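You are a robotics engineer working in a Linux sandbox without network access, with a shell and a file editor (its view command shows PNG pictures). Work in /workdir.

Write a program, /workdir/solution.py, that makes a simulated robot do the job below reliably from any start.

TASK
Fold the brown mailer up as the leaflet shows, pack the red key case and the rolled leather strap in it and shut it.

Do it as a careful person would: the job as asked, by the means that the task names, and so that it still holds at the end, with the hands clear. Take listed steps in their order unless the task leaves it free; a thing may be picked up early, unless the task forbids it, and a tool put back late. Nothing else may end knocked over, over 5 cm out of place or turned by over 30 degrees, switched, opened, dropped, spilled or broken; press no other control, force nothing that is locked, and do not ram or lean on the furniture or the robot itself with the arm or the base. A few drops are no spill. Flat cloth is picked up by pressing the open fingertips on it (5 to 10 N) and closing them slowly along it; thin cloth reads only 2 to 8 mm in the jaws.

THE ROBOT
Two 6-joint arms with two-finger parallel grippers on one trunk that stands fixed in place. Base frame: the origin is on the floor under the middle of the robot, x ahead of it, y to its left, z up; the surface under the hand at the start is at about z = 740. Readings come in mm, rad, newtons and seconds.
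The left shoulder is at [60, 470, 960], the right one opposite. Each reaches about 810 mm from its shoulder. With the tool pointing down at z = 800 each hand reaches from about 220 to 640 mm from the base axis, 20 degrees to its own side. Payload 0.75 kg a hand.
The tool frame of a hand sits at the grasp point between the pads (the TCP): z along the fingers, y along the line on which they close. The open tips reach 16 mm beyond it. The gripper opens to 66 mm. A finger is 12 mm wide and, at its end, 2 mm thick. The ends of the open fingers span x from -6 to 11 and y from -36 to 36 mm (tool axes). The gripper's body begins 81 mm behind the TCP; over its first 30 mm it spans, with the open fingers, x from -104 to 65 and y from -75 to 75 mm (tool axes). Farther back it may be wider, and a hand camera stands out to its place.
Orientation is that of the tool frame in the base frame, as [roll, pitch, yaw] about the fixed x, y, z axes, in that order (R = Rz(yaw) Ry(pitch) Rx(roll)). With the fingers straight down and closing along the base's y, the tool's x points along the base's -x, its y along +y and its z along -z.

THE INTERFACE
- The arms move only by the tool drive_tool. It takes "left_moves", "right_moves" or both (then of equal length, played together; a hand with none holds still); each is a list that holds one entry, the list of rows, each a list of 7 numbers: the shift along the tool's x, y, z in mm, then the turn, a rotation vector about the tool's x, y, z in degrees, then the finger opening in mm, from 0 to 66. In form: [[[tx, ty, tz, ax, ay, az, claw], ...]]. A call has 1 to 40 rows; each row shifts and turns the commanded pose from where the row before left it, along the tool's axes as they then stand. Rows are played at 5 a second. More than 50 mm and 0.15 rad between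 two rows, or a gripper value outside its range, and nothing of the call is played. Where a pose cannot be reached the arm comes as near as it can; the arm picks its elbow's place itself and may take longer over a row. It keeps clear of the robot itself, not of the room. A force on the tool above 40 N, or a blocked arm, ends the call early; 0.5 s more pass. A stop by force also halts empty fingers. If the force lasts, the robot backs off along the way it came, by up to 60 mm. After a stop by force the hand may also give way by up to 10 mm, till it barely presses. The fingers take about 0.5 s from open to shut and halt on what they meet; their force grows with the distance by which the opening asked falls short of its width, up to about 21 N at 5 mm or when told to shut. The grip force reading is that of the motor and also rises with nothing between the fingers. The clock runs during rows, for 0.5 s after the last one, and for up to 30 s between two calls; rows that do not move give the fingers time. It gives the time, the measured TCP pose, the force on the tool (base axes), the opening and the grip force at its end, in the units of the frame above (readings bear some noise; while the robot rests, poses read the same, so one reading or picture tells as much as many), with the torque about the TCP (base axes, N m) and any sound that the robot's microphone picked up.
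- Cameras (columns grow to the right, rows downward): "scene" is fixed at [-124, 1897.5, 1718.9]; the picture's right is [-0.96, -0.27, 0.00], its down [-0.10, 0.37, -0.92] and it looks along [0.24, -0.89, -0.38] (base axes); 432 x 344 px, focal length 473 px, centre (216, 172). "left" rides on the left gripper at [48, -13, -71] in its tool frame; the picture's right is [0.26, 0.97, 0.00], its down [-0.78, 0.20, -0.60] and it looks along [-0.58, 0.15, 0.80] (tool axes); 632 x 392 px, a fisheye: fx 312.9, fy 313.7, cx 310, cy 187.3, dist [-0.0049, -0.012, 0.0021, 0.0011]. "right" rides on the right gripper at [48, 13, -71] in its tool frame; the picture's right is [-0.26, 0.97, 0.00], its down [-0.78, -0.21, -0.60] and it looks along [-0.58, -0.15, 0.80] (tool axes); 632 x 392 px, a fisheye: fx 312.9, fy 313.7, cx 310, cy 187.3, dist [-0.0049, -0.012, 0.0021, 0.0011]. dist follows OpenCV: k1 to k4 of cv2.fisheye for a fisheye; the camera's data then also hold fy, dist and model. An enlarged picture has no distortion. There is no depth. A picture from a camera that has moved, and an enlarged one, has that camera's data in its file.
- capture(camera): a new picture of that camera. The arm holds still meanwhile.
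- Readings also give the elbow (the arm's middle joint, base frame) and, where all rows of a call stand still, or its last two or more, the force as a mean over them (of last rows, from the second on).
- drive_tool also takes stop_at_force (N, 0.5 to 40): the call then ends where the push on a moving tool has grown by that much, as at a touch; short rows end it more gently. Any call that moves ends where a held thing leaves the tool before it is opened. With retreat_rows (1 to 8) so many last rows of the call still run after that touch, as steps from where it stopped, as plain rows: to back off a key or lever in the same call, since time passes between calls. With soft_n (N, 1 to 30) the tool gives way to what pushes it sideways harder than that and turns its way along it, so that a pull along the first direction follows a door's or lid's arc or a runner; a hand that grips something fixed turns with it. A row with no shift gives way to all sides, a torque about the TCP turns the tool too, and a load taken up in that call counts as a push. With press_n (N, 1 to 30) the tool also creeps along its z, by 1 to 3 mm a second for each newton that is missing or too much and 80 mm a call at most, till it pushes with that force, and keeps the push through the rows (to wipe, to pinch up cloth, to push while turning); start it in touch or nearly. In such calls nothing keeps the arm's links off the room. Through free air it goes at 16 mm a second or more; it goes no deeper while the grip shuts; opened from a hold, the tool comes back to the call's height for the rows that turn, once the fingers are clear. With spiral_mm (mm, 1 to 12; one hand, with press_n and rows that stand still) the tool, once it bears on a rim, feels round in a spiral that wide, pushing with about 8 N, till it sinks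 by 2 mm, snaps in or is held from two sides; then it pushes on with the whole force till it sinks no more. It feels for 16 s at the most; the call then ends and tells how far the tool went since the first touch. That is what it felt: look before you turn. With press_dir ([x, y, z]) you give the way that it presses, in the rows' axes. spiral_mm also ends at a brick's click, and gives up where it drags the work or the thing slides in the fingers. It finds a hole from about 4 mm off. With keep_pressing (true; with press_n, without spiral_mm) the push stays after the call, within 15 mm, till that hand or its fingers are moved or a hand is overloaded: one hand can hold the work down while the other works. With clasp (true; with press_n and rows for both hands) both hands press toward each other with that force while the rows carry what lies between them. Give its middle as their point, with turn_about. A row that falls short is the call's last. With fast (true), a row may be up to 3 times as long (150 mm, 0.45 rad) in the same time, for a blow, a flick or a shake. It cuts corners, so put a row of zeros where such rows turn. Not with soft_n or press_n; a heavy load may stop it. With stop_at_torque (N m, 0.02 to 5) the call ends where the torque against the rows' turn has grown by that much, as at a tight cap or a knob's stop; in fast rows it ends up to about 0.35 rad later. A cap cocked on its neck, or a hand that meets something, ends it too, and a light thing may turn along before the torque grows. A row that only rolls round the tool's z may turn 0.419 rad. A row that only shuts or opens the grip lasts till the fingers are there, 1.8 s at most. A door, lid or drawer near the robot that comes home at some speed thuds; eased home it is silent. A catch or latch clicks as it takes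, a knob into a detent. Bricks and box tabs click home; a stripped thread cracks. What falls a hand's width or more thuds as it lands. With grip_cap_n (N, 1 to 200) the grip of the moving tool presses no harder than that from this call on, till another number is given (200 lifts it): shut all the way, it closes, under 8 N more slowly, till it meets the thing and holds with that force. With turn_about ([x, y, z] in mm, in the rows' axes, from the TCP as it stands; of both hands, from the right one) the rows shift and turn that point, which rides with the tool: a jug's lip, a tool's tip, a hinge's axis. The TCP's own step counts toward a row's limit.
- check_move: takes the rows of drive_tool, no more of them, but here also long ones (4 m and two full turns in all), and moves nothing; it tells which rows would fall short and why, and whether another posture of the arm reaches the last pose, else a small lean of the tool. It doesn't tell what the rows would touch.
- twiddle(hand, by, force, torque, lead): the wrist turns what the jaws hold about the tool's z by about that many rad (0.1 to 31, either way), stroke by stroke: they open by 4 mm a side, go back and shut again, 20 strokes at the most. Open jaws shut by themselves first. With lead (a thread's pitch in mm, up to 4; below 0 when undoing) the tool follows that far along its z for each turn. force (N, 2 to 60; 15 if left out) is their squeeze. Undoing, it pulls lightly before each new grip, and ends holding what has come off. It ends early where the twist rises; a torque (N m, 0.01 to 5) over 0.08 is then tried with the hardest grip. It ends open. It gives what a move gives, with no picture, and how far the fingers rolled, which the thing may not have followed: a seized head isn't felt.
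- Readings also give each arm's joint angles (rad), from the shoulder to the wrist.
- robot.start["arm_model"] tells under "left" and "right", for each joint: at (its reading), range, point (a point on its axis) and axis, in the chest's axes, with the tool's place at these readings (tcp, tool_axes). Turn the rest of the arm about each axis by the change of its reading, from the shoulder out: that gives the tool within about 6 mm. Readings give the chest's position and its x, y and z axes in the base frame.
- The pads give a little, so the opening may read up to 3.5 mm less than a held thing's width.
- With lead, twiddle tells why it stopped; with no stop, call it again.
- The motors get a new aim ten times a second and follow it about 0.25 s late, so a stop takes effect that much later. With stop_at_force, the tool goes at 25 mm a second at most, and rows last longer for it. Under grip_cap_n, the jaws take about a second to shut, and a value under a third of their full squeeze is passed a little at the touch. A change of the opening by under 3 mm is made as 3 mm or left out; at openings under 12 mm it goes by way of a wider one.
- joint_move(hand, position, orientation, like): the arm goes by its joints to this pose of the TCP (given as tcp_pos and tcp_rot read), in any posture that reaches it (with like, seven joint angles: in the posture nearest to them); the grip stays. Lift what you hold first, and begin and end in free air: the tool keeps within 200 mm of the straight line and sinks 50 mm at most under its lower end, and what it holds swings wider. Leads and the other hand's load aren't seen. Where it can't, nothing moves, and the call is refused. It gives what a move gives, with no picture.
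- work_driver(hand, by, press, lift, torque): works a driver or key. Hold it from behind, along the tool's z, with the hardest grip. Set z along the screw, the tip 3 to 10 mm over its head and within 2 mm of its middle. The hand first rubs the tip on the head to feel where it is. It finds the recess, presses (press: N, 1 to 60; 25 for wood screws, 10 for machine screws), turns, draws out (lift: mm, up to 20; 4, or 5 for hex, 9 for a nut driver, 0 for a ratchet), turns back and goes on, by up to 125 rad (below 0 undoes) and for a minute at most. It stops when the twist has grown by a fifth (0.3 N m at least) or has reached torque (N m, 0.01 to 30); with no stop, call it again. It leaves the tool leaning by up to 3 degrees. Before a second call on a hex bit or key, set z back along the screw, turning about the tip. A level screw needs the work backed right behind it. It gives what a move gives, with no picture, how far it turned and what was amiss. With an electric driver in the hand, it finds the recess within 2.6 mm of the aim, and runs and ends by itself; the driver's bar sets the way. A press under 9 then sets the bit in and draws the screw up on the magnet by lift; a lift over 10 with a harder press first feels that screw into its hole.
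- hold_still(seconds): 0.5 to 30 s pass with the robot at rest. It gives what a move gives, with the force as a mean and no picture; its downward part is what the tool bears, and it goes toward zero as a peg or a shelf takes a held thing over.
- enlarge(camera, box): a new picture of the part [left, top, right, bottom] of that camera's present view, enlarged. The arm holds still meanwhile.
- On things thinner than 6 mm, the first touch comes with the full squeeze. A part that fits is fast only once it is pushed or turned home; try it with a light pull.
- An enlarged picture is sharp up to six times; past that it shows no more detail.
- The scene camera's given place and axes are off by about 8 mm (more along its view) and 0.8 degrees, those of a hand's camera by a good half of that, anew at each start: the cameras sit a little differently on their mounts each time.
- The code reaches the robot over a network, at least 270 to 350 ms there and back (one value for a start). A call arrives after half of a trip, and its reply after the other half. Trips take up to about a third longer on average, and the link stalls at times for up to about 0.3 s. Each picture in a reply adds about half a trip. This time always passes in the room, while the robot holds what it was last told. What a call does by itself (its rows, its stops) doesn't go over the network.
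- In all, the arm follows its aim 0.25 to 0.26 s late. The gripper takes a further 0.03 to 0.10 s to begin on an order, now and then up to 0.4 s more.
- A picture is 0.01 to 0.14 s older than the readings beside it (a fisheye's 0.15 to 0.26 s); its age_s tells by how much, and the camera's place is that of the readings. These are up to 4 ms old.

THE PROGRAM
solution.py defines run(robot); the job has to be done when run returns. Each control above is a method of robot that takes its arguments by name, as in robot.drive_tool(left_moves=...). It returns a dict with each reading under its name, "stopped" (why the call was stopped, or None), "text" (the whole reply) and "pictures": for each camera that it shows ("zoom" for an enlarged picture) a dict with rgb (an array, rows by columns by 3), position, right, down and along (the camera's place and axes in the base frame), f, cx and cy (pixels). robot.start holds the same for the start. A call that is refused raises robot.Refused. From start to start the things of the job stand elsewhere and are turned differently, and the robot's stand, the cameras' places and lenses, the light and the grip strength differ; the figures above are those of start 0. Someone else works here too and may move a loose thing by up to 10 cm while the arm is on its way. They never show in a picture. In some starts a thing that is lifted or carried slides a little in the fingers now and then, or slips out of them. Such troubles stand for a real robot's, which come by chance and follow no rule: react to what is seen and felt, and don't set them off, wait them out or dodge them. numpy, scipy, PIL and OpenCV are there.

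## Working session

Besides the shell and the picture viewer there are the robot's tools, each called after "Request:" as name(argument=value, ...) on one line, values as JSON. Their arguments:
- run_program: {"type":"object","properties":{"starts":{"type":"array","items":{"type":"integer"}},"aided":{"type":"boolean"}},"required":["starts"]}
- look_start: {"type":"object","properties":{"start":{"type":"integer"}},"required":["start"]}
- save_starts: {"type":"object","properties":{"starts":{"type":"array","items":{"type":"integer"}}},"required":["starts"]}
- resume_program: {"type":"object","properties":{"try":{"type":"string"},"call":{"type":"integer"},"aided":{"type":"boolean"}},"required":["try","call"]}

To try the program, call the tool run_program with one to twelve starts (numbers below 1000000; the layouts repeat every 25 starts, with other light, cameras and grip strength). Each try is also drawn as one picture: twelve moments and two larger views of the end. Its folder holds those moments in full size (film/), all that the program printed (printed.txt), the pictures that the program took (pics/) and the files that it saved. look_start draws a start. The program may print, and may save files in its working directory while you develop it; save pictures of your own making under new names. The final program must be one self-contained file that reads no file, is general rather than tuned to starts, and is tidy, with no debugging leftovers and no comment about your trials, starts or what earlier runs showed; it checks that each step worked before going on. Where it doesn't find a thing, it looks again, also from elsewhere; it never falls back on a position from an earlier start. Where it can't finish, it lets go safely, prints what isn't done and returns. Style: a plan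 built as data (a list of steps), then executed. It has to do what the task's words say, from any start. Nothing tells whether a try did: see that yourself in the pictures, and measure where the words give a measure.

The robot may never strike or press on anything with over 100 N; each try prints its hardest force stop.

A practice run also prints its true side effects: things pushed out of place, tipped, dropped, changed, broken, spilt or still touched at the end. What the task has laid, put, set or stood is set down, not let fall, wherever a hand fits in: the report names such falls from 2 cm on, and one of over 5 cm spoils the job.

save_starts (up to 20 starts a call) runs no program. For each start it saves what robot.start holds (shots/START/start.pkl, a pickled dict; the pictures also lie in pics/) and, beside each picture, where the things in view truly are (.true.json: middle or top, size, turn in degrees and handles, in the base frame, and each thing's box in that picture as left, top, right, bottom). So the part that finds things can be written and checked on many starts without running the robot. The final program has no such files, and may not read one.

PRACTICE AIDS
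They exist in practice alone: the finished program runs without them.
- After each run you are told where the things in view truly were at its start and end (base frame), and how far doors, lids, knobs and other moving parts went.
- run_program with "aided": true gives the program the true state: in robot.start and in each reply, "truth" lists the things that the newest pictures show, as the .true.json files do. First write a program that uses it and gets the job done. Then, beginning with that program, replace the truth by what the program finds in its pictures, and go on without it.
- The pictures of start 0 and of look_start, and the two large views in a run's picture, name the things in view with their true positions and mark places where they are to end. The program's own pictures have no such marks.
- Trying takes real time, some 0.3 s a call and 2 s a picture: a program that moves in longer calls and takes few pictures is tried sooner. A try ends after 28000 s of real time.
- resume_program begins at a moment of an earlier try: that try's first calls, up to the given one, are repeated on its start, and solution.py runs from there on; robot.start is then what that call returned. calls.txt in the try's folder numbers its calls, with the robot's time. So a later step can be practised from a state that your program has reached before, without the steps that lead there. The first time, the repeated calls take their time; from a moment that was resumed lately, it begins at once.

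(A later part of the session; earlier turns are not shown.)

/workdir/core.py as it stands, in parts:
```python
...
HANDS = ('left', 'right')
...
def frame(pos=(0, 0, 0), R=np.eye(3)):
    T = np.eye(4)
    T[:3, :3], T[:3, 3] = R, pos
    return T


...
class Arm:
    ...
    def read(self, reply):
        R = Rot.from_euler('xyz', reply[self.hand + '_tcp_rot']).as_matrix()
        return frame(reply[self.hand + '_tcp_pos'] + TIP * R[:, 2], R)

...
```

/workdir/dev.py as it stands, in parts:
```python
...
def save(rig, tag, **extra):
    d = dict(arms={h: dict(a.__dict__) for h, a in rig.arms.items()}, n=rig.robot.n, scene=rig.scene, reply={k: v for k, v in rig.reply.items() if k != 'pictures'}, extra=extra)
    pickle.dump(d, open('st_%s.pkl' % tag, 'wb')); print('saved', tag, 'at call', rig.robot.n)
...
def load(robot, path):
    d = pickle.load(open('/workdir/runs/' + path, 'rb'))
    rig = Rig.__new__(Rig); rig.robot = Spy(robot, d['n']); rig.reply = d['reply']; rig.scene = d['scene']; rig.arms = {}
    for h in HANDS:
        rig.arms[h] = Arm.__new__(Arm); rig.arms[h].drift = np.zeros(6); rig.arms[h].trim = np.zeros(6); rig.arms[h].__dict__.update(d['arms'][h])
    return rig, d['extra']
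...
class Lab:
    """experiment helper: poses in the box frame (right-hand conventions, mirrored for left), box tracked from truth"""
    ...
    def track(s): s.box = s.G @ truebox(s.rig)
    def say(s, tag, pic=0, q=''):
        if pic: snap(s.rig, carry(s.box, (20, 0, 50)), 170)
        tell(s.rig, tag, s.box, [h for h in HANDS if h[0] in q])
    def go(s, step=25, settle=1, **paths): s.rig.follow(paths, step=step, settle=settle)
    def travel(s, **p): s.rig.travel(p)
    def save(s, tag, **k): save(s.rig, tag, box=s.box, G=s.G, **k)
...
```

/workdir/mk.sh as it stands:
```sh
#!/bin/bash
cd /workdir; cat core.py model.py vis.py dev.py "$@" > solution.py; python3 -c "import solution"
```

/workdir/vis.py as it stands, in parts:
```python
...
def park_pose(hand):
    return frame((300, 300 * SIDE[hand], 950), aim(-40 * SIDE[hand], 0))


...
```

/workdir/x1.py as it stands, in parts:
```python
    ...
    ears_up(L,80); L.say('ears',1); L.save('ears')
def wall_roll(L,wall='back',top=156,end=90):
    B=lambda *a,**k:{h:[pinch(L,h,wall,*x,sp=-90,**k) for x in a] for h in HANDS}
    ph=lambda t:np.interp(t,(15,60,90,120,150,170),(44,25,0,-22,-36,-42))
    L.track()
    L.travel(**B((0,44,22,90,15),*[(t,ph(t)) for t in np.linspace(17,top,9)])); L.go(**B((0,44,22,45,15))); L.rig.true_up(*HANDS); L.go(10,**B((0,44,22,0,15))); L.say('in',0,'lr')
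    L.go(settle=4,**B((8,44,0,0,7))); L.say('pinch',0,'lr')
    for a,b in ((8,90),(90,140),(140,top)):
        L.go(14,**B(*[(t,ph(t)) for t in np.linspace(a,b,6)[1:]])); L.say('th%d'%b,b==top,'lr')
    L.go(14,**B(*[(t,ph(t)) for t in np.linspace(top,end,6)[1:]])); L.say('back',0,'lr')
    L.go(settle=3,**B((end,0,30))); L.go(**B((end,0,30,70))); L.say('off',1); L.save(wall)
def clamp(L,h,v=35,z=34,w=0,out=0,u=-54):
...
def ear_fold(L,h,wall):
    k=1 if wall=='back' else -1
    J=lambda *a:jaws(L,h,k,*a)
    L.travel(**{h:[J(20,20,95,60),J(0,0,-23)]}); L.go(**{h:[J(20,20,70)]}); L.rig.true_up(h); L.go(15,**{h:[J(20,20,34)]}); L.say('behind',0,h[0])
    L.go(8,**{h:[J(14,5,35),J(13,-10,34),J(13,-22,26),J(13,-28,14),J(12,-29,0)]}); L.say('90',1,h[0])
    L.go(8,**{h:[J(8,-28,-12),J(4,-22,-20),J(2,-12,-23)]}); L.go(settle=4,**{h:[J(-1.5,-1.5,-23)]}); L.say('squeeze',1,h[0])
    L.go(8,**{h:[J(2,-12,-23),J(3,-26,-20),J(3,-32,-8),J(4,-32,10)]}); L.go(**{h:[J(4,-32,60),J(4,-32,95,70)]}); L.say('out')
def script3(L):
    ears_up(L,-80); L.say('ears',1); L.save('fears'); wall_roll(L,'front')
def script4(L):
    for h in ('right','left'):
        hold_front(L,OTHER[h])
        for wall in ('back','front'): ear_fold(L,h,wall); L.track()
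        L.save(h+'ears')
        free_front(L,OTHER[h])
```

```bash
cd /workdir; cat loc.py; ls runs; ls runs/031_start13 runs/031_start13/pics; ls pics
```

```text
"""local MuJoCo stand-in (design aid only)"""
import mujoco, pickle, copy
exec(open('/workdir/core.py').read()); exec(open('/workdir/model.py').read())
np.set_printoptions(precision=1, suppress=True, linewidth=220)
START = pickle.load(open('/workdir/shots/13/start.pkl', 'rb'))
KP = np.array([300, 600, 500, 40, 60, 30.]); SL = np.radians([.15, .75, .4, .14, .14, .14])
def f(a): return ' '.join('%.6g' % x for x in np.ravel(a))
NEG = dict(default=-60)
def build(mu_table=0.5, mu_card=0.4, mu_finger=1.0, kk=0.001, neg=-100):
    meshes = ''
    def body(n):
        nonlocal meshes
        par, c, o, out = PANELS[n]; out = np.array(out, float)
        parts = [out]
        if n == 'front': parts = [np.array([(-117, s * 11), (-117, s * 86), (-54, s * 86), (-54, s * 11)]) for s in (1, -1)] + [np.array([(-106, 11), (-54, 11), (-54, -11), (-106, -11)])]
        if n == 'floor': parts = [np.array(mirrored([(-53, 87), (53, 87)]))]
        s = '<body name="%s">' % n
        if par:
            e = out @ np.array([-o[1], o[0]]); near = abs((out - c) @ o) < 2; Ln = np.ptp(e[near]); k = kk * Ln / 58 * 57.3
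            s += '<joint name="%s" pos="%s" axis="%s" stiffness="%g" damping="%g" frictionloss="%g" armature="2e-5" range="%g 178" solimpfriction="0.9999 0.9999 0.001" solreffriction="0.004 1"/>' % (n, f(np.r_[c, 1.5] / 1e3), f([o[1], -o[0], 0]), k, k * 0.03, k * np.radians(10), neg)
        else: s += '<freejoint name="box"/>'
        for i, p in enumerate(parts):
            meshes += '<mesh name="%s%d" vertex="%s"/>' % (n, i, f([[u / 1e3, v / 1e3, z] for u, v in p for z in (0, .003)]))
            s += '<geom name="%s#%d" type="mesh" mesh="%s%d" density="150" friction="%g" contype="2" conaffinity="7"/>' % (n, i, n, i, mu_card)
        return s + ''.join(body(m) for m in PANELS if PANELS[m][0] == n) + '</body>'
    card = body('floor'); arms = act = eq = ''
    for s in (1, -1):
        v = [[x * (6 + .35 * d), s * y, -d] for d, t in ((0, 2), (62, 26.8)) for x in (1, -1) for y in (0, t)] + [[x * 22, s * y, -88] for x in (1, -1) for y in (0, 30)]
        meshes += '<mesh name="fing%d" vertex="%s"/>' % (s, f(np.array(v) / 1e3))
    for h in HANDS:
        a = Arm(h, START); H = h[0].upper()
        def J(i, ax):
            nonlocal act
            act += '<position name="%s%d" joint="%s%d" kp="%g"/>' % (H, i, H, i, KP[i])
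            return '<joint name="%s%d" axis="%s" damping="%g" armature="%g" frictionloss="%g" solimpfriction="0.999 0.999 0.001"/><inertial pos="0 0 0" mass=".2" diaginertia="1e-3 1e-3 1e-3"/>' % (H, i, ax, KP[i] * .1, KP[i] * .001, KP[i] * SL[i])
        def G(n, lo, hi): return '<geom name="%s %s" type="box" pos="%s" size="%s" class="hand"/>' % (H, n, f(np.add(lo, hi) / 2e3), f(np.subtract(hi, lo) / 2e3))
        fing = ''
        for s in (1, -1):
            fing += '<body name="%sf%d" gravcomp="1"><joint name="%sf%d" type="slide" axis="0 %d 0" range="0 0.034" damping="150" armature="0.3"/><geom name="%s f%+d" type="mesh" mesh="fing%d" mass=".05" class="hand"/></body>' % (H, s, H, s, s, H, s, s)
        act += '<position name="%sg" joint="%sf1" kp="16000" forcerange="-42 42"/>' % (H, H); eq += '<joint joint1="%sf1" joint2="%sf-1" solref="0.004 1" solimp="0.99 0.99 0.001"/>' % (H, H)
        cy = -12.7 * SIDE[h]
        arms += '<body gravcomp="1" pos="%s">%s<body gravcomp="1">%s<body gravcomp="1" pos="0 0 %g">%s<geom name="%s fore" type="capsule" fromto="0 0 0 %g 0 0" size=".028" class="hand"/><body gravcomp="1" pos="%g 0 0">%s<body gravcomp="1">%s<body gravcomp="1">%s<body name="%s" gravcomp="1" pos="%g 0 0" euler="0 90 0"><inertial pos="0 0 -.1" mass=".4" diaginertia="1e-3 1e-3 1e-3"/>%s</body></body></body></body></body></body></body>' % (
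            f(a.shoulder / 1e3), J(0, '0 0 1'), J(1, '0 1 0'), a.upper / 1e3, J(2, '0 1 0'), H, a.fore / 1e3, a.fore / 1e3, J(3, '1 0 0'), J(4, '0 1 0'), J(5, '1 0 0'), h, a.wrist / 1e3,
            fing + G('rail', (-22, -75, -120), (22, 75, -88)) + G('cam', (22, cy - 16, -115), (65, cy + 16, -84)) + G('d405', (-104, -21, -150), (-22, 21, -110)) + G('wrist', (-28, -30, -216), (28, 30, -120)))
    xml = '''<mujoco><option timestep="0.001" integrator="implicitfast" cone="elliptic" impratio="10"/><default><geom solref="0.004 1" solimp="0.97 0.995 0.001"/><default class="hand"><geom priority="2" friction="%g" contype="4" conaffinity="3"/></default></default>
<asset>%s</asset><worldbody><geom name="table" type="plane" size="2 2 .1" pos="0 0 .74" priority="1" friction="%g" contype="1" conaffinity="6"/><geom name="platform" type="box" pos="-.04 0 .74" size=".2 .7 .1" contype="1" conaffinity="6"/>%s%s
<body name="case" pos=".383 -.435 .748"><freejoint name="case"/><geom name="case" type="box" size=".0425 .023 .008" mass=".05" contype="2" conaffinity="7"/></body><body name="strap" pos=".37 .283 .751"><freejoint name="strap"/><geom name="strap" type="cylinder" size=".027 .011" mass=".04" contype="2" conaffinity="7"/></body></worldbody>
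<contact>%s</contact><equality>%s</equality><actuator>%s</actuator></mujoco>''' % (mu_finger, meshes, mu_table, card, arms, ''.join('<exclude body1="%s outer" body2="%s inner"/><exclude body1="floor" body2="%s back ear"/><exclude body1="floor" body2="%s front ear"/>' % (h, h, h, h) for h in HANDS), eq, act)
    return mujoco.MjModel.from_xml_string(xml)
def short(n): return n.replace('left ', 'L').replace('right ', 'R').replace(' ear', 'E').split('#')[0]
class Local:
    Refused = Exception
    def __init__(s, box, angles={}, sets={}, poses=None, items=None, **kw):
        s.m = m = build(**kw); s.d = d = mujoco.MjData(m); s.start = START; s.names = list(PANELS)[1:]
        s.qa = np.array([m.joint(n).qposadr[0] for n in s.names]); s.r0 = np.array([sets.get(n, angles.get(n, 0) / 1.12) for n in s.names], float); s.va = np.array([m.joint(n).dofadr[0] for n in s.names]); s.k0 = np.array([m.joint(n).stiffness[0] for n in s.names])
        d.qpos[s.qa] = np.radians([angles.get(n, 0) for n in s.names]); d.joint('box').qpos[:] = [*box[:3, 3] / 1e3, *Rot.from_matrix(box[:3, :3]).as_quat()[[3, 0, 1, 2]]]
        for k, p in (items or {}).items(): d.joint(k).qpos[:3] = np.array(p) / 1e3
        s.rig = Rig(s); s.kin = {h: Arm(h, START) for h in HANDS}; s.told = {}; s.q = {}; s.w = {}; s.hist = []; s.touch = {}; s.frames = []; s.latch = {}; s.peak = {}; s.n = 0
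        for h in HANDS:
            a = s.rig.arms[h]; T = (poses or {}).get(h, frame((300, 300 * SIDE[h], 950), aim(-40 * SIDE[h], 0)))
            a.told = a.goal = s.told[h] = T; a.aimed = a.joints = s.q[h] = a.solve(T, np.array([0, 0, 0, 0, 70, 0.])); s.w[h] = 66
            for i, x in enumerate(s.motor(s.q[h])): d.joint(h[0].upper() + str(i)).qpos = x
            for k in (1, -1): d.joint('%sf%d' % (h[0].upper(), k)).qpos = .033
        s.ctrl = s.target(); d.ctrl[:] = s.ctrl; s.play(s.ctrl, .3); s.rig.reply = s.reply()
    def motor(s, q): return np.radians([q[0], q[1], q[2] - q[1], *q[3:]])
    def target(s):
        out = []
        for h in HANDS:
            a = s.kin[h]; j = s.q[h]; T = a.place(j); lever = np.linalg.norm((T[:3, 3] - 150 * T[:3, 2] - a.shoulder)[:2]); fo = lever - a.upper * np.sin(np.radians(j[1]))
            sag = np.array([0, 0.0017 * (lever - 430), 0.0021 * (fo - 250), 0, -0.46 * (T[:2, 2] @ rz(j[0])[:2, 0]), 0])
            out += [s.w[h] / 2e3 - (.002 if s.w[h] == 0 else 0), *s.motor(j + a.MOTORS @ sag)]
        return np.array(out)
    def angles(s): return dict(zip(s.names, np.degrees(s.d.qpos[s.qa])))
    def play(s, goal, T):
        m, d = s.m, s.d; n = int(T / .01); c0 = s.ctrl; F = np.zeros(6)
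        for i in range(n):
            d.ctrl[:] = c0 + (goal - c0) * (i + 1) / n
            q = np.degrees(d.qpos[s.qa]); s.r0 = np.where(q > s.r0, np.maximum(s.r0, np.minimum(q - 13, .522 * (q - 13))), np.minimum(s.r0, np.where(q > -41, q + 41, .6 * (q + 41))))
            m.dof_frictionloss[s.va] = s.k0 * np.radians(.7 + .12 * abs(s.r0))
            for h in HANDS:
                k = [s.names.index(h + ' ' + x) for x in ('outer', 'top', 'inner')]
                if abs(q[k[0]] - 90) < 6 and q[k].sum() > 267: s.latch[h] = True
                if s.latch.get(h):
                    s.r0[k] = 90
                    for x in k: m.jnt_stiffness[m.joint(s.names[x]).id] = 3
            m.qpos_spring[s.qa] = np.radians(s.r0)
            mujoco.mj_step(m, d, 10)
            if i % 5 == 0:
                now = {}
                for j, c in enumerate(d.contact):
                    a, b = sorted((m.geom(c.geom1).name, m.geom(c.geom2).name))
                    if 'table' in (a, b) and a[1] != ' ': continue
                    mujoco.mj_contactForce(m, d, j, F); k = short(a) + '~' + short(b); now[k] = now.get(k, 0) + F[0]
                for k, x in now.items(): s.touch[k] = max(s.touch.get(k, 0), x)
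        s.ctrl = goal
        for k, x in s.angles().items(): s.peak[k] = max(s.peak.get(k, 0), x)
    def tip(s, h): b = s.d.body(h); return frame(b.xpos * 1e3, b.xmat.reshape(3, 3))
    def box(s): b = s.d.body('floor'); return frame(b.xpos * 1e3, b.xmat.reshape(3, 3))
    def reply(s):
        r = dict(t=s.d.time, stopped=None, text='')
        for h in HANDS:
            T = s.tip(h); H = h[0].upper(); j = [s.d.joint(H + str(i)).qpos[0] for i in range(6)]
            r.update({h + '_tcp_pos': T[:3, 3] - TIP * T[:3, 2], h + '_tcp_rot': Rot.from_matrix(T[:3, :3]).as_euler('xyz'), h + '_width': round(2e3 * s.d.joint(H + 'f1').qpos[0], 1),
                      h + '_joint angles': [0, 0, 0, 0, -SIDE[h] * j[3], j[4], -SIDE[h] * j[5]], h + '_ft_force': np.zeros(3)})
        return r
    def drive_tool(s, left_moves=None, right_moves=None, **kw):
        mv = {h: x[0] for h, x in (('left', left_moves), ('right', right_moves)) if x}; back = frame((0, 0, -TIP)); s.n += 1
        for i in range(len(list(mv.values())[0])):
            for h, rows in mv.items():
                r = rows[i]; assert np.linalg.norm(r[:3]) <= 50 and np.linalg.norm(r[3:6]) <= 8.59, r
                s.told[h] = s.told[h] @ back @ frame(r[:3], turn(r[3:6])) @ inv(back); s.q[h] = s.kin[h].solve(s.told[h], s.q[h]); s.w[h] = r[6]
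            s.play(s.target(), .2); s.clear()
        s.play(s.ctrl, .4)
        return s.reply()
    def hold_still(s, seconds): s.play(s.ctrl, seconds); return s.reply()
    def clear(s):
        m, d = s.m, s.d
        if not hasattr(s, 'hg'): s.hg = {H: [g for g in range(m.ngeom) if m.geom(g).name.startswith(H + ' ')] for H in 'LR'}; s.gap = {}
        def note(k, x):
            if x != 0: s.gap[k] = min(s.gap.get(k, 999), x * 1e3)
        if np.linalg.norm((s.tip('left') - s.tip('right'))[:3, 3]) < 330:
            note('hands', min(mujoco.mj_geomDistance(m, d, a, b, .1, None) for a in s.hg['L'] for b in s.hg['R']))
        for h in HANDS:
            H = h[0].upper(); T = s.tip(h); w = T[:3, 3] - 216 * T[:3, 2]
            note(H + 'plat', min(mujoco.mj_geomDistance(m, d, a, m.geom('platform').id, .1, None) for a in s.hg[H]))
            note(H + 'reach', (590 - s.kin[h].stretch(T)) / 1e3 + .02); note(H + 'pitch', abs(s.q[h][4]) / 1e3 + .015)
    def say(s, tag='', pic=False):
        B = s.box(); q = s.angles(); tilt = np.degrees(np.arccos(min(1, B[2, 2])))
        print('%-9s box %s y%.1f t%.0f' % (tag, B[:3, 3] - (0, 0, 740), heading(B), tilt), ' '.join('%s=%d' % (short(k), round(x)) for k, x in q.items() if abs(x) > 1.5), '|', ' '.join('%s:%.0f' % (k.replace(' ', ''), x) for k, x in sorted(s.touch.items()) if x > .3),
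              '|', ' '.join('%s=%.0f' % (k, x) for k, x in getattr(s, 'gap', {}).items() if x < 25))
        s.touch = {}; s.gap = {}
        if pic: s.frames.append((tag, s.d.qpos.copy()))
    def draw(s, views=((200, 35),), out='/workdir/pics/m.png', size=300, span=420, cols=4, at=(20, 0, 60)):
        ims = []; m = s.m; d = mujoco.MjData(m); col = np.array([(60, 140, 200) if '#' in n else (200, 200, 200) if n == 'table' else (120, 90, 90) if n[:2] == 'L ' else (90, 120, 90) if n[:2] == 'R ' else (60, 60, 160) for n in (m.geom(g).name for g in range(m.ngeom))], float)
        for tag, qp in s.frames:
            d.qpos[:] = qp; mujoco.mj_kinematics(m, d); b = d.body('floor'); R0 = rz(heading(frame(R=b.xmat.reshape(3, 3)))); c = b.xpos + R0 @ at / 1e3
            for az, el in views:
                R = R0 @ rz(az) @ ry(-el); eye = c + R[:, 0] * 3; g = (np.arange(size) / size - .5) * span / 1e3
                V = (c + g[None, :, None] * R[:, 1] - g[int(size * .1):, None, None] * R[:, 2] - eye); sh = V.shape[:2]; V = V.reshape(-1, 3); V /= np.linalg.norm(V, axis=1)[:, None]
                gid = np.zeros((len(V), 1), np.int32); nor = np.zeros((len(V), 3))
                for k in range(len(V)): mujoco.mj_ray(m, d, eye, V[k], None, 1, -1, gid[k], nor[k])
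                gid = gid[:, 0]
                lam = abs(nor.reshape(-1, 3) @ (R @ np.array([.75, .35, .55]))); im = (col[gid] * (.45 + .6 * lam[:, None])).reshape(*sh, 3); im[gid.reshape(sh) < 0] = 255
                G = gid.reshape(sh); im[1:, 1:][(G[1:, 1:] != G[:-1, 1:]) | (G[1:, 1:] != G[1:, :-1])] *= .45
                im = np.ascontiguousarray(im.clip(0, 255).astype(np.uint8)); cv2.putText(im, tag, (3, 14), 0, .5, (0, 0, 255), 1); ims.append(im)
        from mont import mont; mont(out, ims, cols)
def cs(a): return np.cos(np.radians(a))
def sn(a): return np.sin(np.radians(a))
class Lab:
    def __init__(s, S): s.S, s.rig = S, S.rig; s.track()
    def track(s): B = s.S.box(); s.box = frame((*B[:2, 3], 740), rz(heading(B))); s.angles = s.S.angles()
    def P(s, h, p, R, w=0, finger=0, on=np.eye(4)):
        T = on @ frame(np.array(p) - finger * R[:, 1] * w / 2, R); M = np.diag([1., -SIDE[h], 1, 1])
        return (s.box @ M @ T @ M, w)
    def save(s, *a, **k): pass
    def go(s, step=25, settle=1, **p): s.rig.follow(p, step=step, settle=settle)
    def travel(s, **p): s.rig.travel(p)
    def say(s, tag, pic=0, q=''):
        s.S.say(tag, pic)
        for h in HANDS:
            if h[0] in q: print('      q', s.rig.arms[h].joints.round())
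    def ang(s, n): return {short(k): x for k, x in s.S.angles().items()}[n]
003_start2
004_start13
005_start11
005_start13
006_start0
006_start11
007_start0
007_start13
008_start13
009_start13
010_start13
011_start13
012_start13
013_start13
014_start13
015_start13
016_start13
016_start4
017_start13
018_start13
019_start13
020_start13
021_start13
022_start13
023_start13
024_start13
025_start13
026_start13
027_start13
028_start13
029_start13
030_start13
031_start13
runs/031_start13:
calls.txt
film
film.png
pics
printed.txt
solution.py
st_back.pkl
st_ears.pkl
st_pinch.pkl

runs/031_start13/pics:
055_zoom.json
055_zoom.png
089_zoom.json
089_zoom.png
096_zoom.json
096_zoom.png
101_zoom.json
101_zoom.png
106_zoom.json
106_zoom.png
111_zoom.json
111_zoom.png
blank.png
blank_raw.png
m.png
m1.png
m2.png
```

View /workdir/runs/031_start13/film.png

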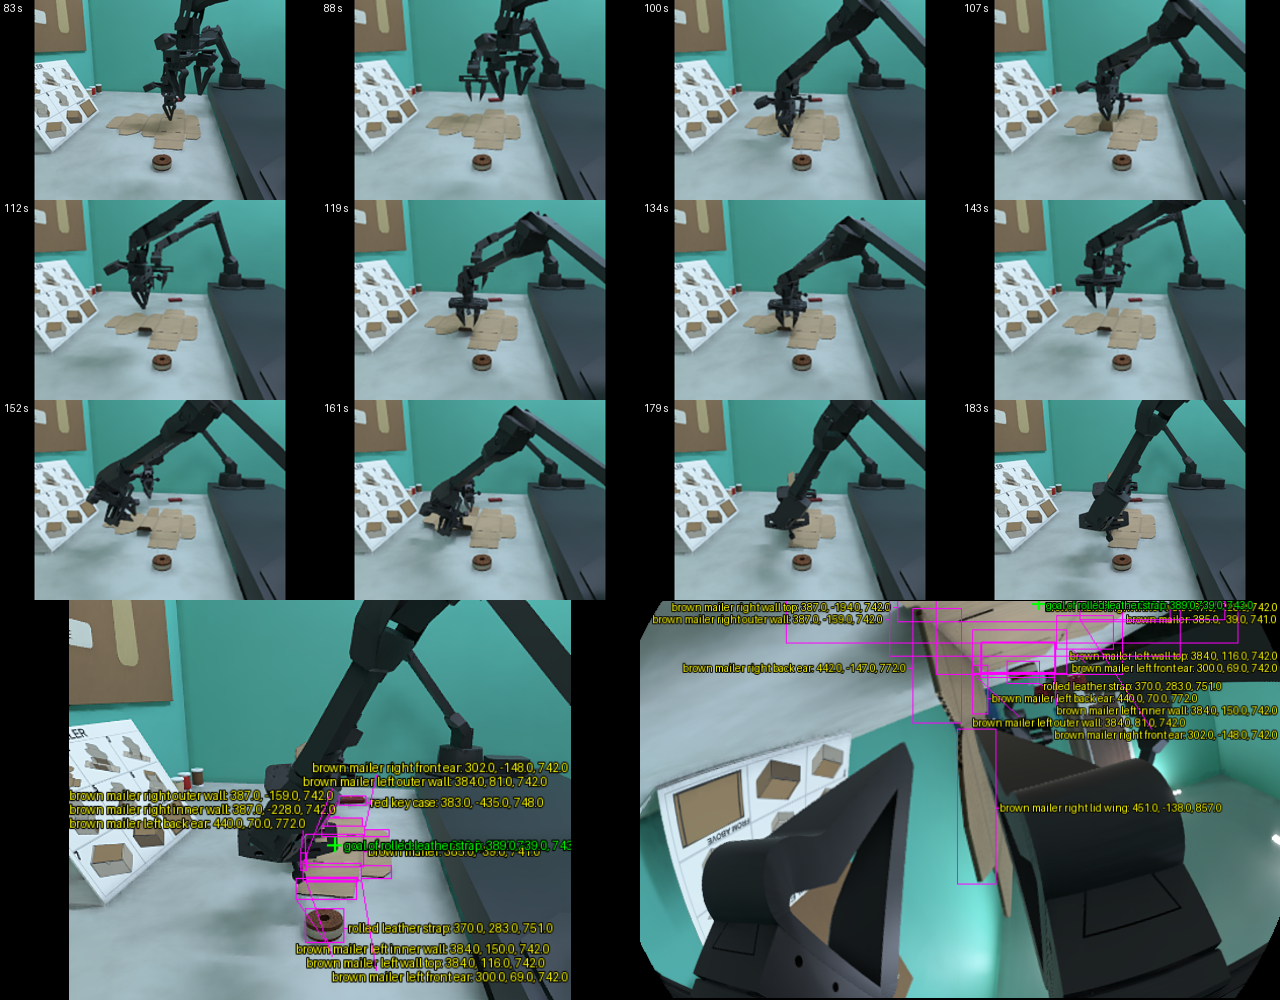

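View /workdir/pics/blank.png

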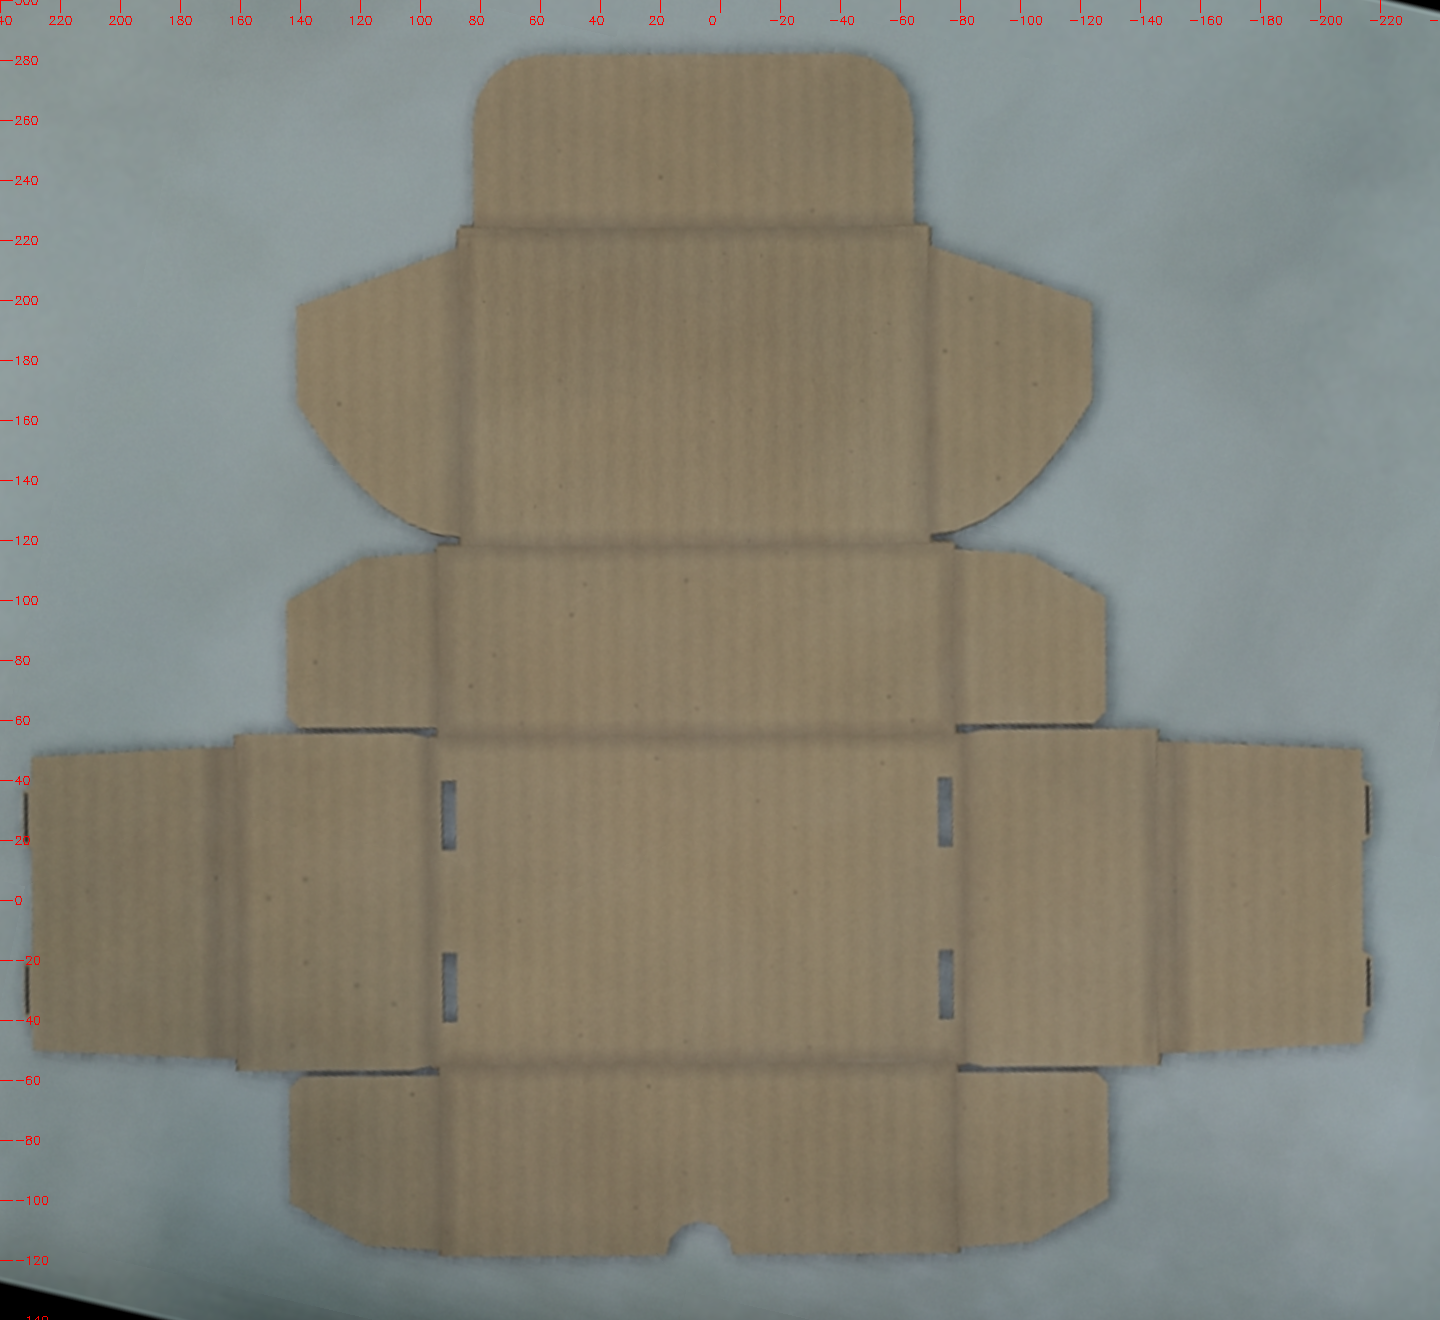

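```bash
cd /workdir; cat runs/031_start13/printed.txt | cut -c1-260; cat shots/13/pics/000_scene.true.json 2>/dev/null | head -c 5000; ls shots/13 shots/13/pics
```

```text
[52 107s] lift box [376.0, -29.0, 742.0] -2.0 t0 LbackE=81 | l tip [90.4 76.9 53.2] err [10.4  8.   8.1] F [-11.1  17.5   9.5] w 30.4
[53 110s] rel box [376.0, -29.0, 742.0] -2.0 t0 LbackE=40
[64 137s] lift box [385.0, -38.0, 742.0] 0.0 t0 LbackE=40 RbackE=86 | r tip [ 89.6 -73.8  53.6] err [ 9.6 -4.9  8.5] F [ -9.  -12.7  11.1] w 30.0
[65 140s] rel box [385.0, -38.0, 742.0] 0.0 t0 LbackE=40 RbackE=43
[67 143s] ears box [384.0, -38.0, 742.0] 0.0 t0 LbackE=40 RbackE=43
saved ears at call 67
[73 158s] in box [384.0, -38.0, 742.0] 0.0 t0 LbackE=40 RbackE=43 | l tip [98.4 96.6 14.8] err [0.4 0.1 2.2] F [-8.9  5.6  4.5] w 22.0 | r tip [ 98.2 -97.6  12.8] err [ 0.2 -1.1  0.2] F [-9.5 -3.9  4.6] w 22.0
[74 161s] pinch box [384.0, -40.0, 742.0] 1.0 t0 back=6 LbackE=44 RbackE=45 | l tip [98.3 97.8 19. ] err [2.3 1.2 0.3] F [12.4 -7.5 -7.6] w 2.8 | r tip [ 98.8 -96.3  18.6] err [ 2.8  0.2 -0.1] F [10.6  4.6 -5.4] w 2.4
saved pinch at call 74
[75 163s] th45 box [381.0, -39.0, 743.0] 1.0 t1 back=37 LbackE=32 RbackE=32 | l tip [80.  99.7 40.4] err [0.8 1.1 1.9] F [ 8.  -3.9 -7.2] w 2.4 | r tip [ 80.7 -98.4  39. ] err [1.5 0.3 0.5] F [ 7.9  2.6 -5.1] w 2.4
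[77 167s] th90 box [385.0, -39.0, 741.0] 1.0 t0 back=89 RbackE=1 | l tip [ 54.4 101.5  48. ] err [0.4 0.5 2.5] F [-3.8  1.8  4.2] w 2.0 | r tip [  55.6 -101.5   45.3] err [ 1.6 -0.5 -0.2] F [-7.6 -1.6  6.1] w 2.0
[78 169s] th120 box [386.0, -39.0, 741.0] 0.0 t0 back=119 LbackE=-22 RbackE=-22 | l tip [ 38.2 100.5  45.3] err [1.  0.7 2.7] F [-0.7  1.7 -3.1] w 2.0 | r tip [  39.5 -100.5   42.9] err [ 2.3 -0.7  0.3] F [ 4.8  2.  -6. ] w 2.0
[79 172s] th150 box [385.0, -39.0, 742.0] 0.0 t1 LbackE=-36 RbackE=-36 | l tip [19.8 98.2 34.9] err [-0.8  0.2  3.2] F [ 7.  -4.2 -4.5] w 2.0 | r tip [ 21.3 -98.5  33.4] err [ 0.7 -0.6  1.7] F [ 7.2  2.6 -4.3] w 2.0
[81 174s] th170 box [385.0, -38.0, 742.0] 0.0 t1 LbackE=-45 RbackE=-45 | l tip [19.5 95.9 34.1] err [ 7.  -1.  14.4] F [ 6.7 -5.6  1.4] w 4.8 | r tip [ 21.6 -95.9  32.3] err [ 9.1  1.  12.7] F [6.1 2.1 5.4] w 4.4
[82 179s] back box [385.0, -39.0, 742.0] 1.0 t0 back=85 LbackE=4 RbackE=4 | l tip [ 57.7 101.8  47.4] err [1.1 0.8 2. ] F [ 6.3 -2.4 -6.6] w 2.0 | r tip [  58.2 -101.2   44.9] err [ 1.5 -0.2 -0.6] F [ 7.1  2.  -6.8] w 2.0
[85 182s] off box [385.0, -39.0, 741.0] 1.0 t0 LbackE=2 RbackE=4
saved back at call 85
{"time_s": 0.0, "things": [{"name": "brown mailer", "centre": [320.0, -93.0, 741.0], "size": [176.0, 108.0, 3.0], "yaw": -85.0, "tilt": 0, "foot_top_z": [740.0, 743.0], "box": [236, 196, 281, 220]}, {"name": "red key case", "centre": [383.0, -435.0, 748.0], "size": [85.0, 46.0, 16.0], "yaw": 19.0, "tilt": 0, "foot_top_z": [740.0, 756.0], "box": [229, 168, 255, 176]}, {"name": "brown mailer inside", "top": [324.0, -93.0, 743.0], "size": [132.0, 81.0], "yaw": -85.0}, {"name": "rolled leather strap", "centre": [370.0, 283.0, 751.0], "size": [54.0, 54.0, 22.0], "yaw": -90.0, "tilt": 0, "foot_top_z": [740.0, 762.0], "box":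 [203, 265, 236, 294]}, {"name": "brown mailer right inner wall", "centre": [337.0, -281.0, 741.0], "handles": [[339.0, -305.0, 741.0]], "moves": "turns", "axis": [-1.0, -0.09, 0.0], "pivot": [334.0, -250.0, 741.0], "now": 0.0, "shut_open": [90.0, 0.0], "box": [237, 183, 270, 189]}, {"name": "brown mailer right wall top", "centre": [334.0, -247.0, 741.0], "moves": "turns", "axis": [-1.0, -0.09, 0.0], "pivot": [334.0, -244.0, 741.0], "now": 0.0, "shut_open": [90.0, 0.0], "box": [240, 189, 270, 190]}, {"name": "brown mailer right outer wall", "centre": [331.0, -213.0, 741.0], "moves": "turns", "axis": [-1.0, -0.09, 0.0], "pivot": [328.0, -181.0, 741.0], "now": -0.0, "shut_open": [90.0, 0.0], "box": [236, 189, 274, 197]}, {"name": "brown mailer right back ear", "centre": [414.0, -193.0, 741.0], "handles": [[411.0, -212.0, 741.0]], "moves": "turns", "axis": [-1.0, -0.09, 0.0], "pivot": [413.0, -170.0, 741.0], "now": 0.0, "shut_open": [90.0, 0.0], "box": [215, 191, 235, 196]}, {"name": "brown mailer left back ear", "centre": [393.0, 23.0, 741.0], "handles": [[388.0, 41.0, 741.0]], "moves": "turns", "axis": [1.0, 0.09, 0.0], "pivot": [398.0, 0.0, 741.0], "now": 0.0, "shut_open": [90.0, 0.0], "box": [212, 218, 235, 228]}, {"name": "brown mailer left outer wall", "centre": [308.0, 26.0, 741.0], "moves": "turns", "axis": [1.0, 0.09, 0.0], "pivot": [311.0, -5.0, 741.0], "now": -0.0, "shut_open": [90.0, 0.0], "box": [236, 219, 286, 232]}, {"name": "brown mailer left wall top", "centre": [305.0, 61.0, 741.0], "moves": "turns", "axis": [1.0, 0.09, 0.0], "pivot": [305.0, 58.0, 741.0], "now": 0.0, "shut_open": [90.0, 0.0], "box": [238, 230, 284, 232]}, {"name": "brown mailer right front ear", "centre": [246.0, -209.0, 741.0], "handles": [[252.0, -227.0, 741.0]], "moves": "turns", "axis":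 [-1.0, -0.09, 0.0], "pivot": [242.0, -186.0, 741.0], "now": -0.0, "shut_open": [90.0, 0.0], "box": [273, 192, 294, 197]}, {"name": "brown mailer left inner wall", "centre": [302.0, 95.0, 741.0], "handles": [[300.0, 118.0, 741.0]], "moves": "turns", "axis": [1.0, 0.09, 0.0], "pivot": [305.0, 64.0, 741.0], "now": 0.0, "shut_open": [90.0, 0.0], "box": [238, 231, 287, 246]}, {"name": "brown mailer left lid wing", "centre": [479.0, 23.0, 741.0], "handles": [[487.0, 46.0, 741.0]], "moves": "turns", "axis": [1.0, 0.09, 0.0], "pivot": [479.0, -1.0, 741.0], "now": 0.0, "shut_open": [90.0, 0.0], "box": [171, 216, 210, 226]}, {"name": "brown mailer back wall", "centre": [405.0, -85.0, 741.0], "moves": "turns", "axis": [0.09, -1.0, 0.0], "pivot": [373.0, -88.0, 741.0], "now": -0.0, "shut_open": [90.0, 0.0], "box": [210, 196, 237, 220]}, {"name": "brown mailer left front ear", "centre": [226.0, 7.0, 741.0], "handles": [[228.0, 26.0, 741.0]], "moves": "turns", "axis": [1.0, 0.09, 0.0], "pivot": [226.0, -17.0, 741.0], "now": -0.0, "shut_open": [90.0, 0.0], "box": [283, 220, 308, 230]}]}shots/13:
pics
start.pkl

shots/13/pics:
000_left.json
000_left.png
000_left.true.json
000_right.json
000_right.png
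000_right.true.json
000_scene.json
000_scene.png
000_scene.true.json
```

```bash
cd /workdir; python3 - <<'E'
s=open('x1.py').read()
s=s.replace("def wall_roll(L,wall='back',top=156,end=90):","def wall_roll(L,wall='back',top=153,end=90,to=None):")
s=s.replace("""        L.go(14,**B(*[(t,ph(t)) for t in np.linspace(a,b,6)[1:]])); L.say('th%d'%b,b==top,'lr')
""","""        L.go(14,**B(*[(t,ph(t)) for t in np.linspace(a,b,6)[1:]])); L.say('th%d'%b,b==top,'lr')
        if b==90 and to is not None: L.box=L.G@to if hasattr(L,'G') else to; L.go(14,**B((90,0))); L.say('moved',0,'lr')
""")
s=s.replace("J(20,20,95,60),J(0,0,-23)","J(20,20,75,100),J(0,0,-23)").replace("L.go(**{h:[J(20,20,70)]})","L.go(**{h:[J(20,20,66)]})").replace("[J(4,-32,60),J(4,-32,95,70)]","[J(4,-32,50),J(4,-32,75,100)]")
open('x1.py','w').write(s)
E
cat > r1.py <<'E'
def run(robot):
    rig,ex=load(robot,'031_start13/st_ears.pkl'); L=Lab(rig,ex['box'],ex['G']); L.track()
    try:
        wall_roll(L,'back',to=frame((420,-25,740)))
        rig.travel({h:[(park_pose(h),30)] for h in HANDS}); L.say('park',1); L.save('park')
        script3(L); script4(L)
    except Trouble as e: print('TROUBLE',e); L.say('trouble',1,'lr')
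E
./mk.sh x1.py r1.py
```

```text
(no output)
```

Request:
resume_program(try="031_start13", call=67, aided=true)

```text
start 13: the program ran to its end; ended at 401 s after 115 calls; force stops 0; side effects: none; picture: runs/032_start13/film.png
truly, at the start (base frame, mm): brown mailer middle [320.0, -93.0, 741.0], turned -85.0 degrees; red key case middle [383.0, -435.0, 748.0], turned 19.0 degrees; brown mailer inside top [324.0, -93.0, 743.0], turned -85.0 degrees; rolled leather strap middle [370.0, 283.0, 751.0], turned -90.0 degrees; brown mailer right inner wall middle [337.0, -281.0, 741.0], turned to 0.0 degrees (shut 90.0, open 0.0); brown mailer right wall top middle [334.0, -247.0, 741.0], turned to 0.0 degrees (shut 90.0, open 0.0); brown mailer right outer wall middle [331.0, -213.0, 741.0], turned to -0.0 degrees (shut 90.0, open 0.0); brown mailer right back ear middle [414.0, -193.0, 741.0], turned to 0.0 degrees (shut 90.0, open 0.0); brown mailer left back ear middle [393.0, 23.0, 741.0], turned to 0.0 degrees (shut 90.0, open 0.0); brown mailer left outer wall middle [308.0, 26.0, 741.0], turned to -0.0 degrees (shut 90.0, open 0.0); brown mailer left wall top middle [305.0, 61.0, 741.0], turned to 0.0 degrees (shut 90.0, open 0.0); brown mailer right front ear middle [246.0, -209.0, 741.0], turned to -0.0 degrees (shut 90.0, open 0.0); brown mailer left inner wall middle [302.0, 95.0, 741.0], turned to 0.0 degrees (shut 90.0, open 0.0); brown mailer left lid wing middle [479.0, 23.0, 741.0], turned to 0.0 degrees (shut 90.0, open 0.0); brown mailer back wall middle [405.0, -85.0, 741.0], turned to -0.0 degrees (shut 90.0, open 0.0); brown mailer left front ear middle [226.0, 7.0, 741.0], turned to -0.0 degrees (shut 90.0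, open 0.0)
truly, at the end (base frame, mm): brown mailer middle [459.0, -26.0, 741.0], turned -87.0 degrees; red key case middle [383.0, -435.0, 748.0], turned 19.0 degrees; brown mailer inside top [463.0, -25.0, 743.0], turned -87.0 degrees; rolled leather strap middle [370.0, 283.0, 751.0], turned -90.0 degrees; brown mailer left inner wall middle [448.0, 163.0, 742.0], turned to -0.0 degrees (shut 90.0, open 0.0); brown mailer left wall top middle [450.0, 129.0, 742.0], turned to 0.0 degrees (shut 90.0, open 0.0); brown mailer left front ear middle [420.0, 55.0, 774.0], turned to 94.9 degrees (shut 90.0, open 0.0); brown mailer left outer wall middle [452.0, 94.0, 742.0], turned to 0.5 degrees (shut 90.0, open 0.0); brown mailer left back ear middle [491.0, 59.0, 776.0], turned to 95.5 degrees (shut 90.0, open 0.0); brown mailer right front ear middle [429.0, -111.0, 774.0], turned to 94.5 degrees (shut 90.0, open 0.0); brown mailer left lid wing middle [532.0, 79.0, 854.0], turned to 0.2 degrees (shut 90.0, open 0.0); brown mailer right lid wing middle [543.0, -121.0, 854.0], turned to 0.2 degrees (shut 90.0, open 0.0); brown mailer right wall top middle [468.0, -180.0, 742.0], turned to -0.0 degrees (shut 90.0, open 0.0); brown mailer right inner wall middle [469.0, -214.0, 742.0], turned to -0.0 degrees (shut 90.0, open 0.0); brown mailer right outer wall middle [465.0, -145.0, 742.0], turned to 0.1 degrees (shut 90.0, open 0.0); brown mailer right back ear middle [501.0, -106.0, 776.0], turned to 94.6 degrees (shut 90.0, open 0.0)
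truly, parts that move: brown mailer right inner wall turns from 90 (shut) to 0 (open) degrees: 0 at the start, 0 to 0 on the way, -0 at the end; brown mailer right wall top turns from 90 (shut) to 0 (open) degrees: 0 at the start, 0 to 0 on the way, -0 at the end; brown mailer right outer wall turns from 90 (shut) to 0 (open) degrees: -0 at the start, -0 to 0.4 on the way, 0.1 at the end; brown mailer right back ear turns from 90 (shut) to 0 (open) degrees: 0 at the start, -37 to 172 on the way, 94.6 at the end; brown mailer left back ear turns from 90 (shut) to 0 (open) degrees: 0 at the start, -37 to 172 on the way, 95.5 at the end; brown mailer left outer wall turns from 90 (shut) to 0 (open) degrees: -0 at the start, -0 to 1.1 on the way, 0.5 at the end; brown mailer left wall top turns from 90 (shut) to 0 (open) degrees: 0 at the start, 0 to 0 on the way, 0 at the end; brown mailer right front ear turns from 90 (shut) to 0 (open) degrees: -0 at the start, -37.6 to 172 on the way, 94.5 at the end
43.2] err [ 0.5 -1.8 -0.8] F [-5.8 -2.   5.8] w 0.0
[142 317s] 90 box [441.0, -28.0, 741.0] 3.0 t0 back=79 front=89 LfrontE=2 RbackE=95 RfrontE=83 back~79 front~89 lid~78 | r tip [-42.2 -89.6  42.1] err [ 3.3 -4.6 -1.9] F [-6.4 -4.4  4.6] w 40.8
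[145 322s] squeeze box [445.0, -24.0, 742.0] 4.0 t0 back=78 front=90 LfrontE=2 RbackE=95 RfrontE=172 back~78 front~89 lid~77 | r tip [-44.8 -69.4  40.8] err [ 7.7 -7.4 -3.2] F [ 7.5  0.6 -2.7] w 3.2
[147 327s] out box [445.0, -24.0, 741.0] 4.0 t0 back=78 front=90 LfrontE=2 RbackE=95 RfrontE=95 back~78 front~89 lid~77
saved rightears at call 147
[150 332s] free box [446.0, -24.0, 741.0] 4.0 t0 LfrontE=2 RbackE=95 RfrontE=95 back~77 front~82 lid~77
[157 350s] clamp box [450.0, -22.0, 742.0] 4.0 t0 back=76 front=89 LfrontE=2 RbackE=95 RfrontE=95 back~76 front~89 lid~76 | r tip [-50.5 -33.3  35.2] err [3.5 1.7 4.2] F [-2.6 -2.6  4.7] w 2.0
[162 364s] behind box [450.0, -22.0, 741.0] 4.0 t0 back=76 front=90 LfrontE=2 RbackE=95 RfrontE=95 back~76 front~89 lid~76 | l tip [ 74.3 118.8  45.9] err [ 0.3 -0.2  1.9] F [-6.4  4.2  4.5] w 0.0
[164 367s] 90 box [451.0, -22.0, 741.0] 4.0 t0 back=81 front=89 LbackE=90 LfrontE=2 RbackE=95 RfrontE=94 back~81 front~89 lid~80 | l tip [47.9 87.3 44.8] err [2.4 2.3 0.8] F [-6.3  6.6  5.3] w 40.8
[167 372s] squeeze box [455.0, -27.0, 741.0] 2.0 t0 back=89 front=90 LbackE=172 LfrontE=2 RbackE=95 RfrontE=94 back~89 front~90 lid~89 | l tip [62.4 70.  45. ] err [9.9 8.  1. ] F [-5.5  8.4  4.5] w 3.2
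[169 377s] out box [452.0, -22.0, 741.0] 5.0 t0 back=80 front=89 LbackE=96 LfrontE=2 RbackE=95 RfrontE=94 back~80 front~89 lid~80
[172 382s] behind box [452.0, -22.0, 741.0] 5.0 t0 back=80 front=89 LbackE=96 LfrontE=2 RbackE=95 RfrontE=94 back~80 front~89 | l tip [-74.9 117.4  44.7] err [-0.9 -1.6  0.7] F [-4.4  4.5  5.4] w 0.0
[174 385s] 90 box [453.0, -23.0, 741.0] 4.0 t0 back=80 front=89 LbackE=96 LfrontE=89 RbackE=95 RfrontE=94 back~80 front~89 lid~80 | l tip [-42.3  87.3  44.6] err [3.2 2.3 0.6] F [-4.4  4.9  4.8] w 40.8
[177 390s] squeeze box [457.0, -27.0, 741.0] 2.0 t0 back=78 front=90 LbackE=96 LfrontE=172 RbackE=95 RfrontE=94 back~78 front~89 lid~78 | l tip [-46.2  65.8  45.8] err [6.3 3.8 1.8] F [ 6.8 -3.4 -8.4] w 3.6
[179 395s] out box [457.0, -26.0, 741.0] 3.0 t0 back=78 front=89 LbackE=96 LfrontE=95 RbackE=95 RfrontE=94 back~78 front~89 lid~78
saved leftears at call 179
[182 400s] free box [459.0, -26.0, 741.0] 3.0 t0 LbackE=96 LfrontE=95 RbackE=95 RfrontE=94 back~77 front~83 lid~77
```

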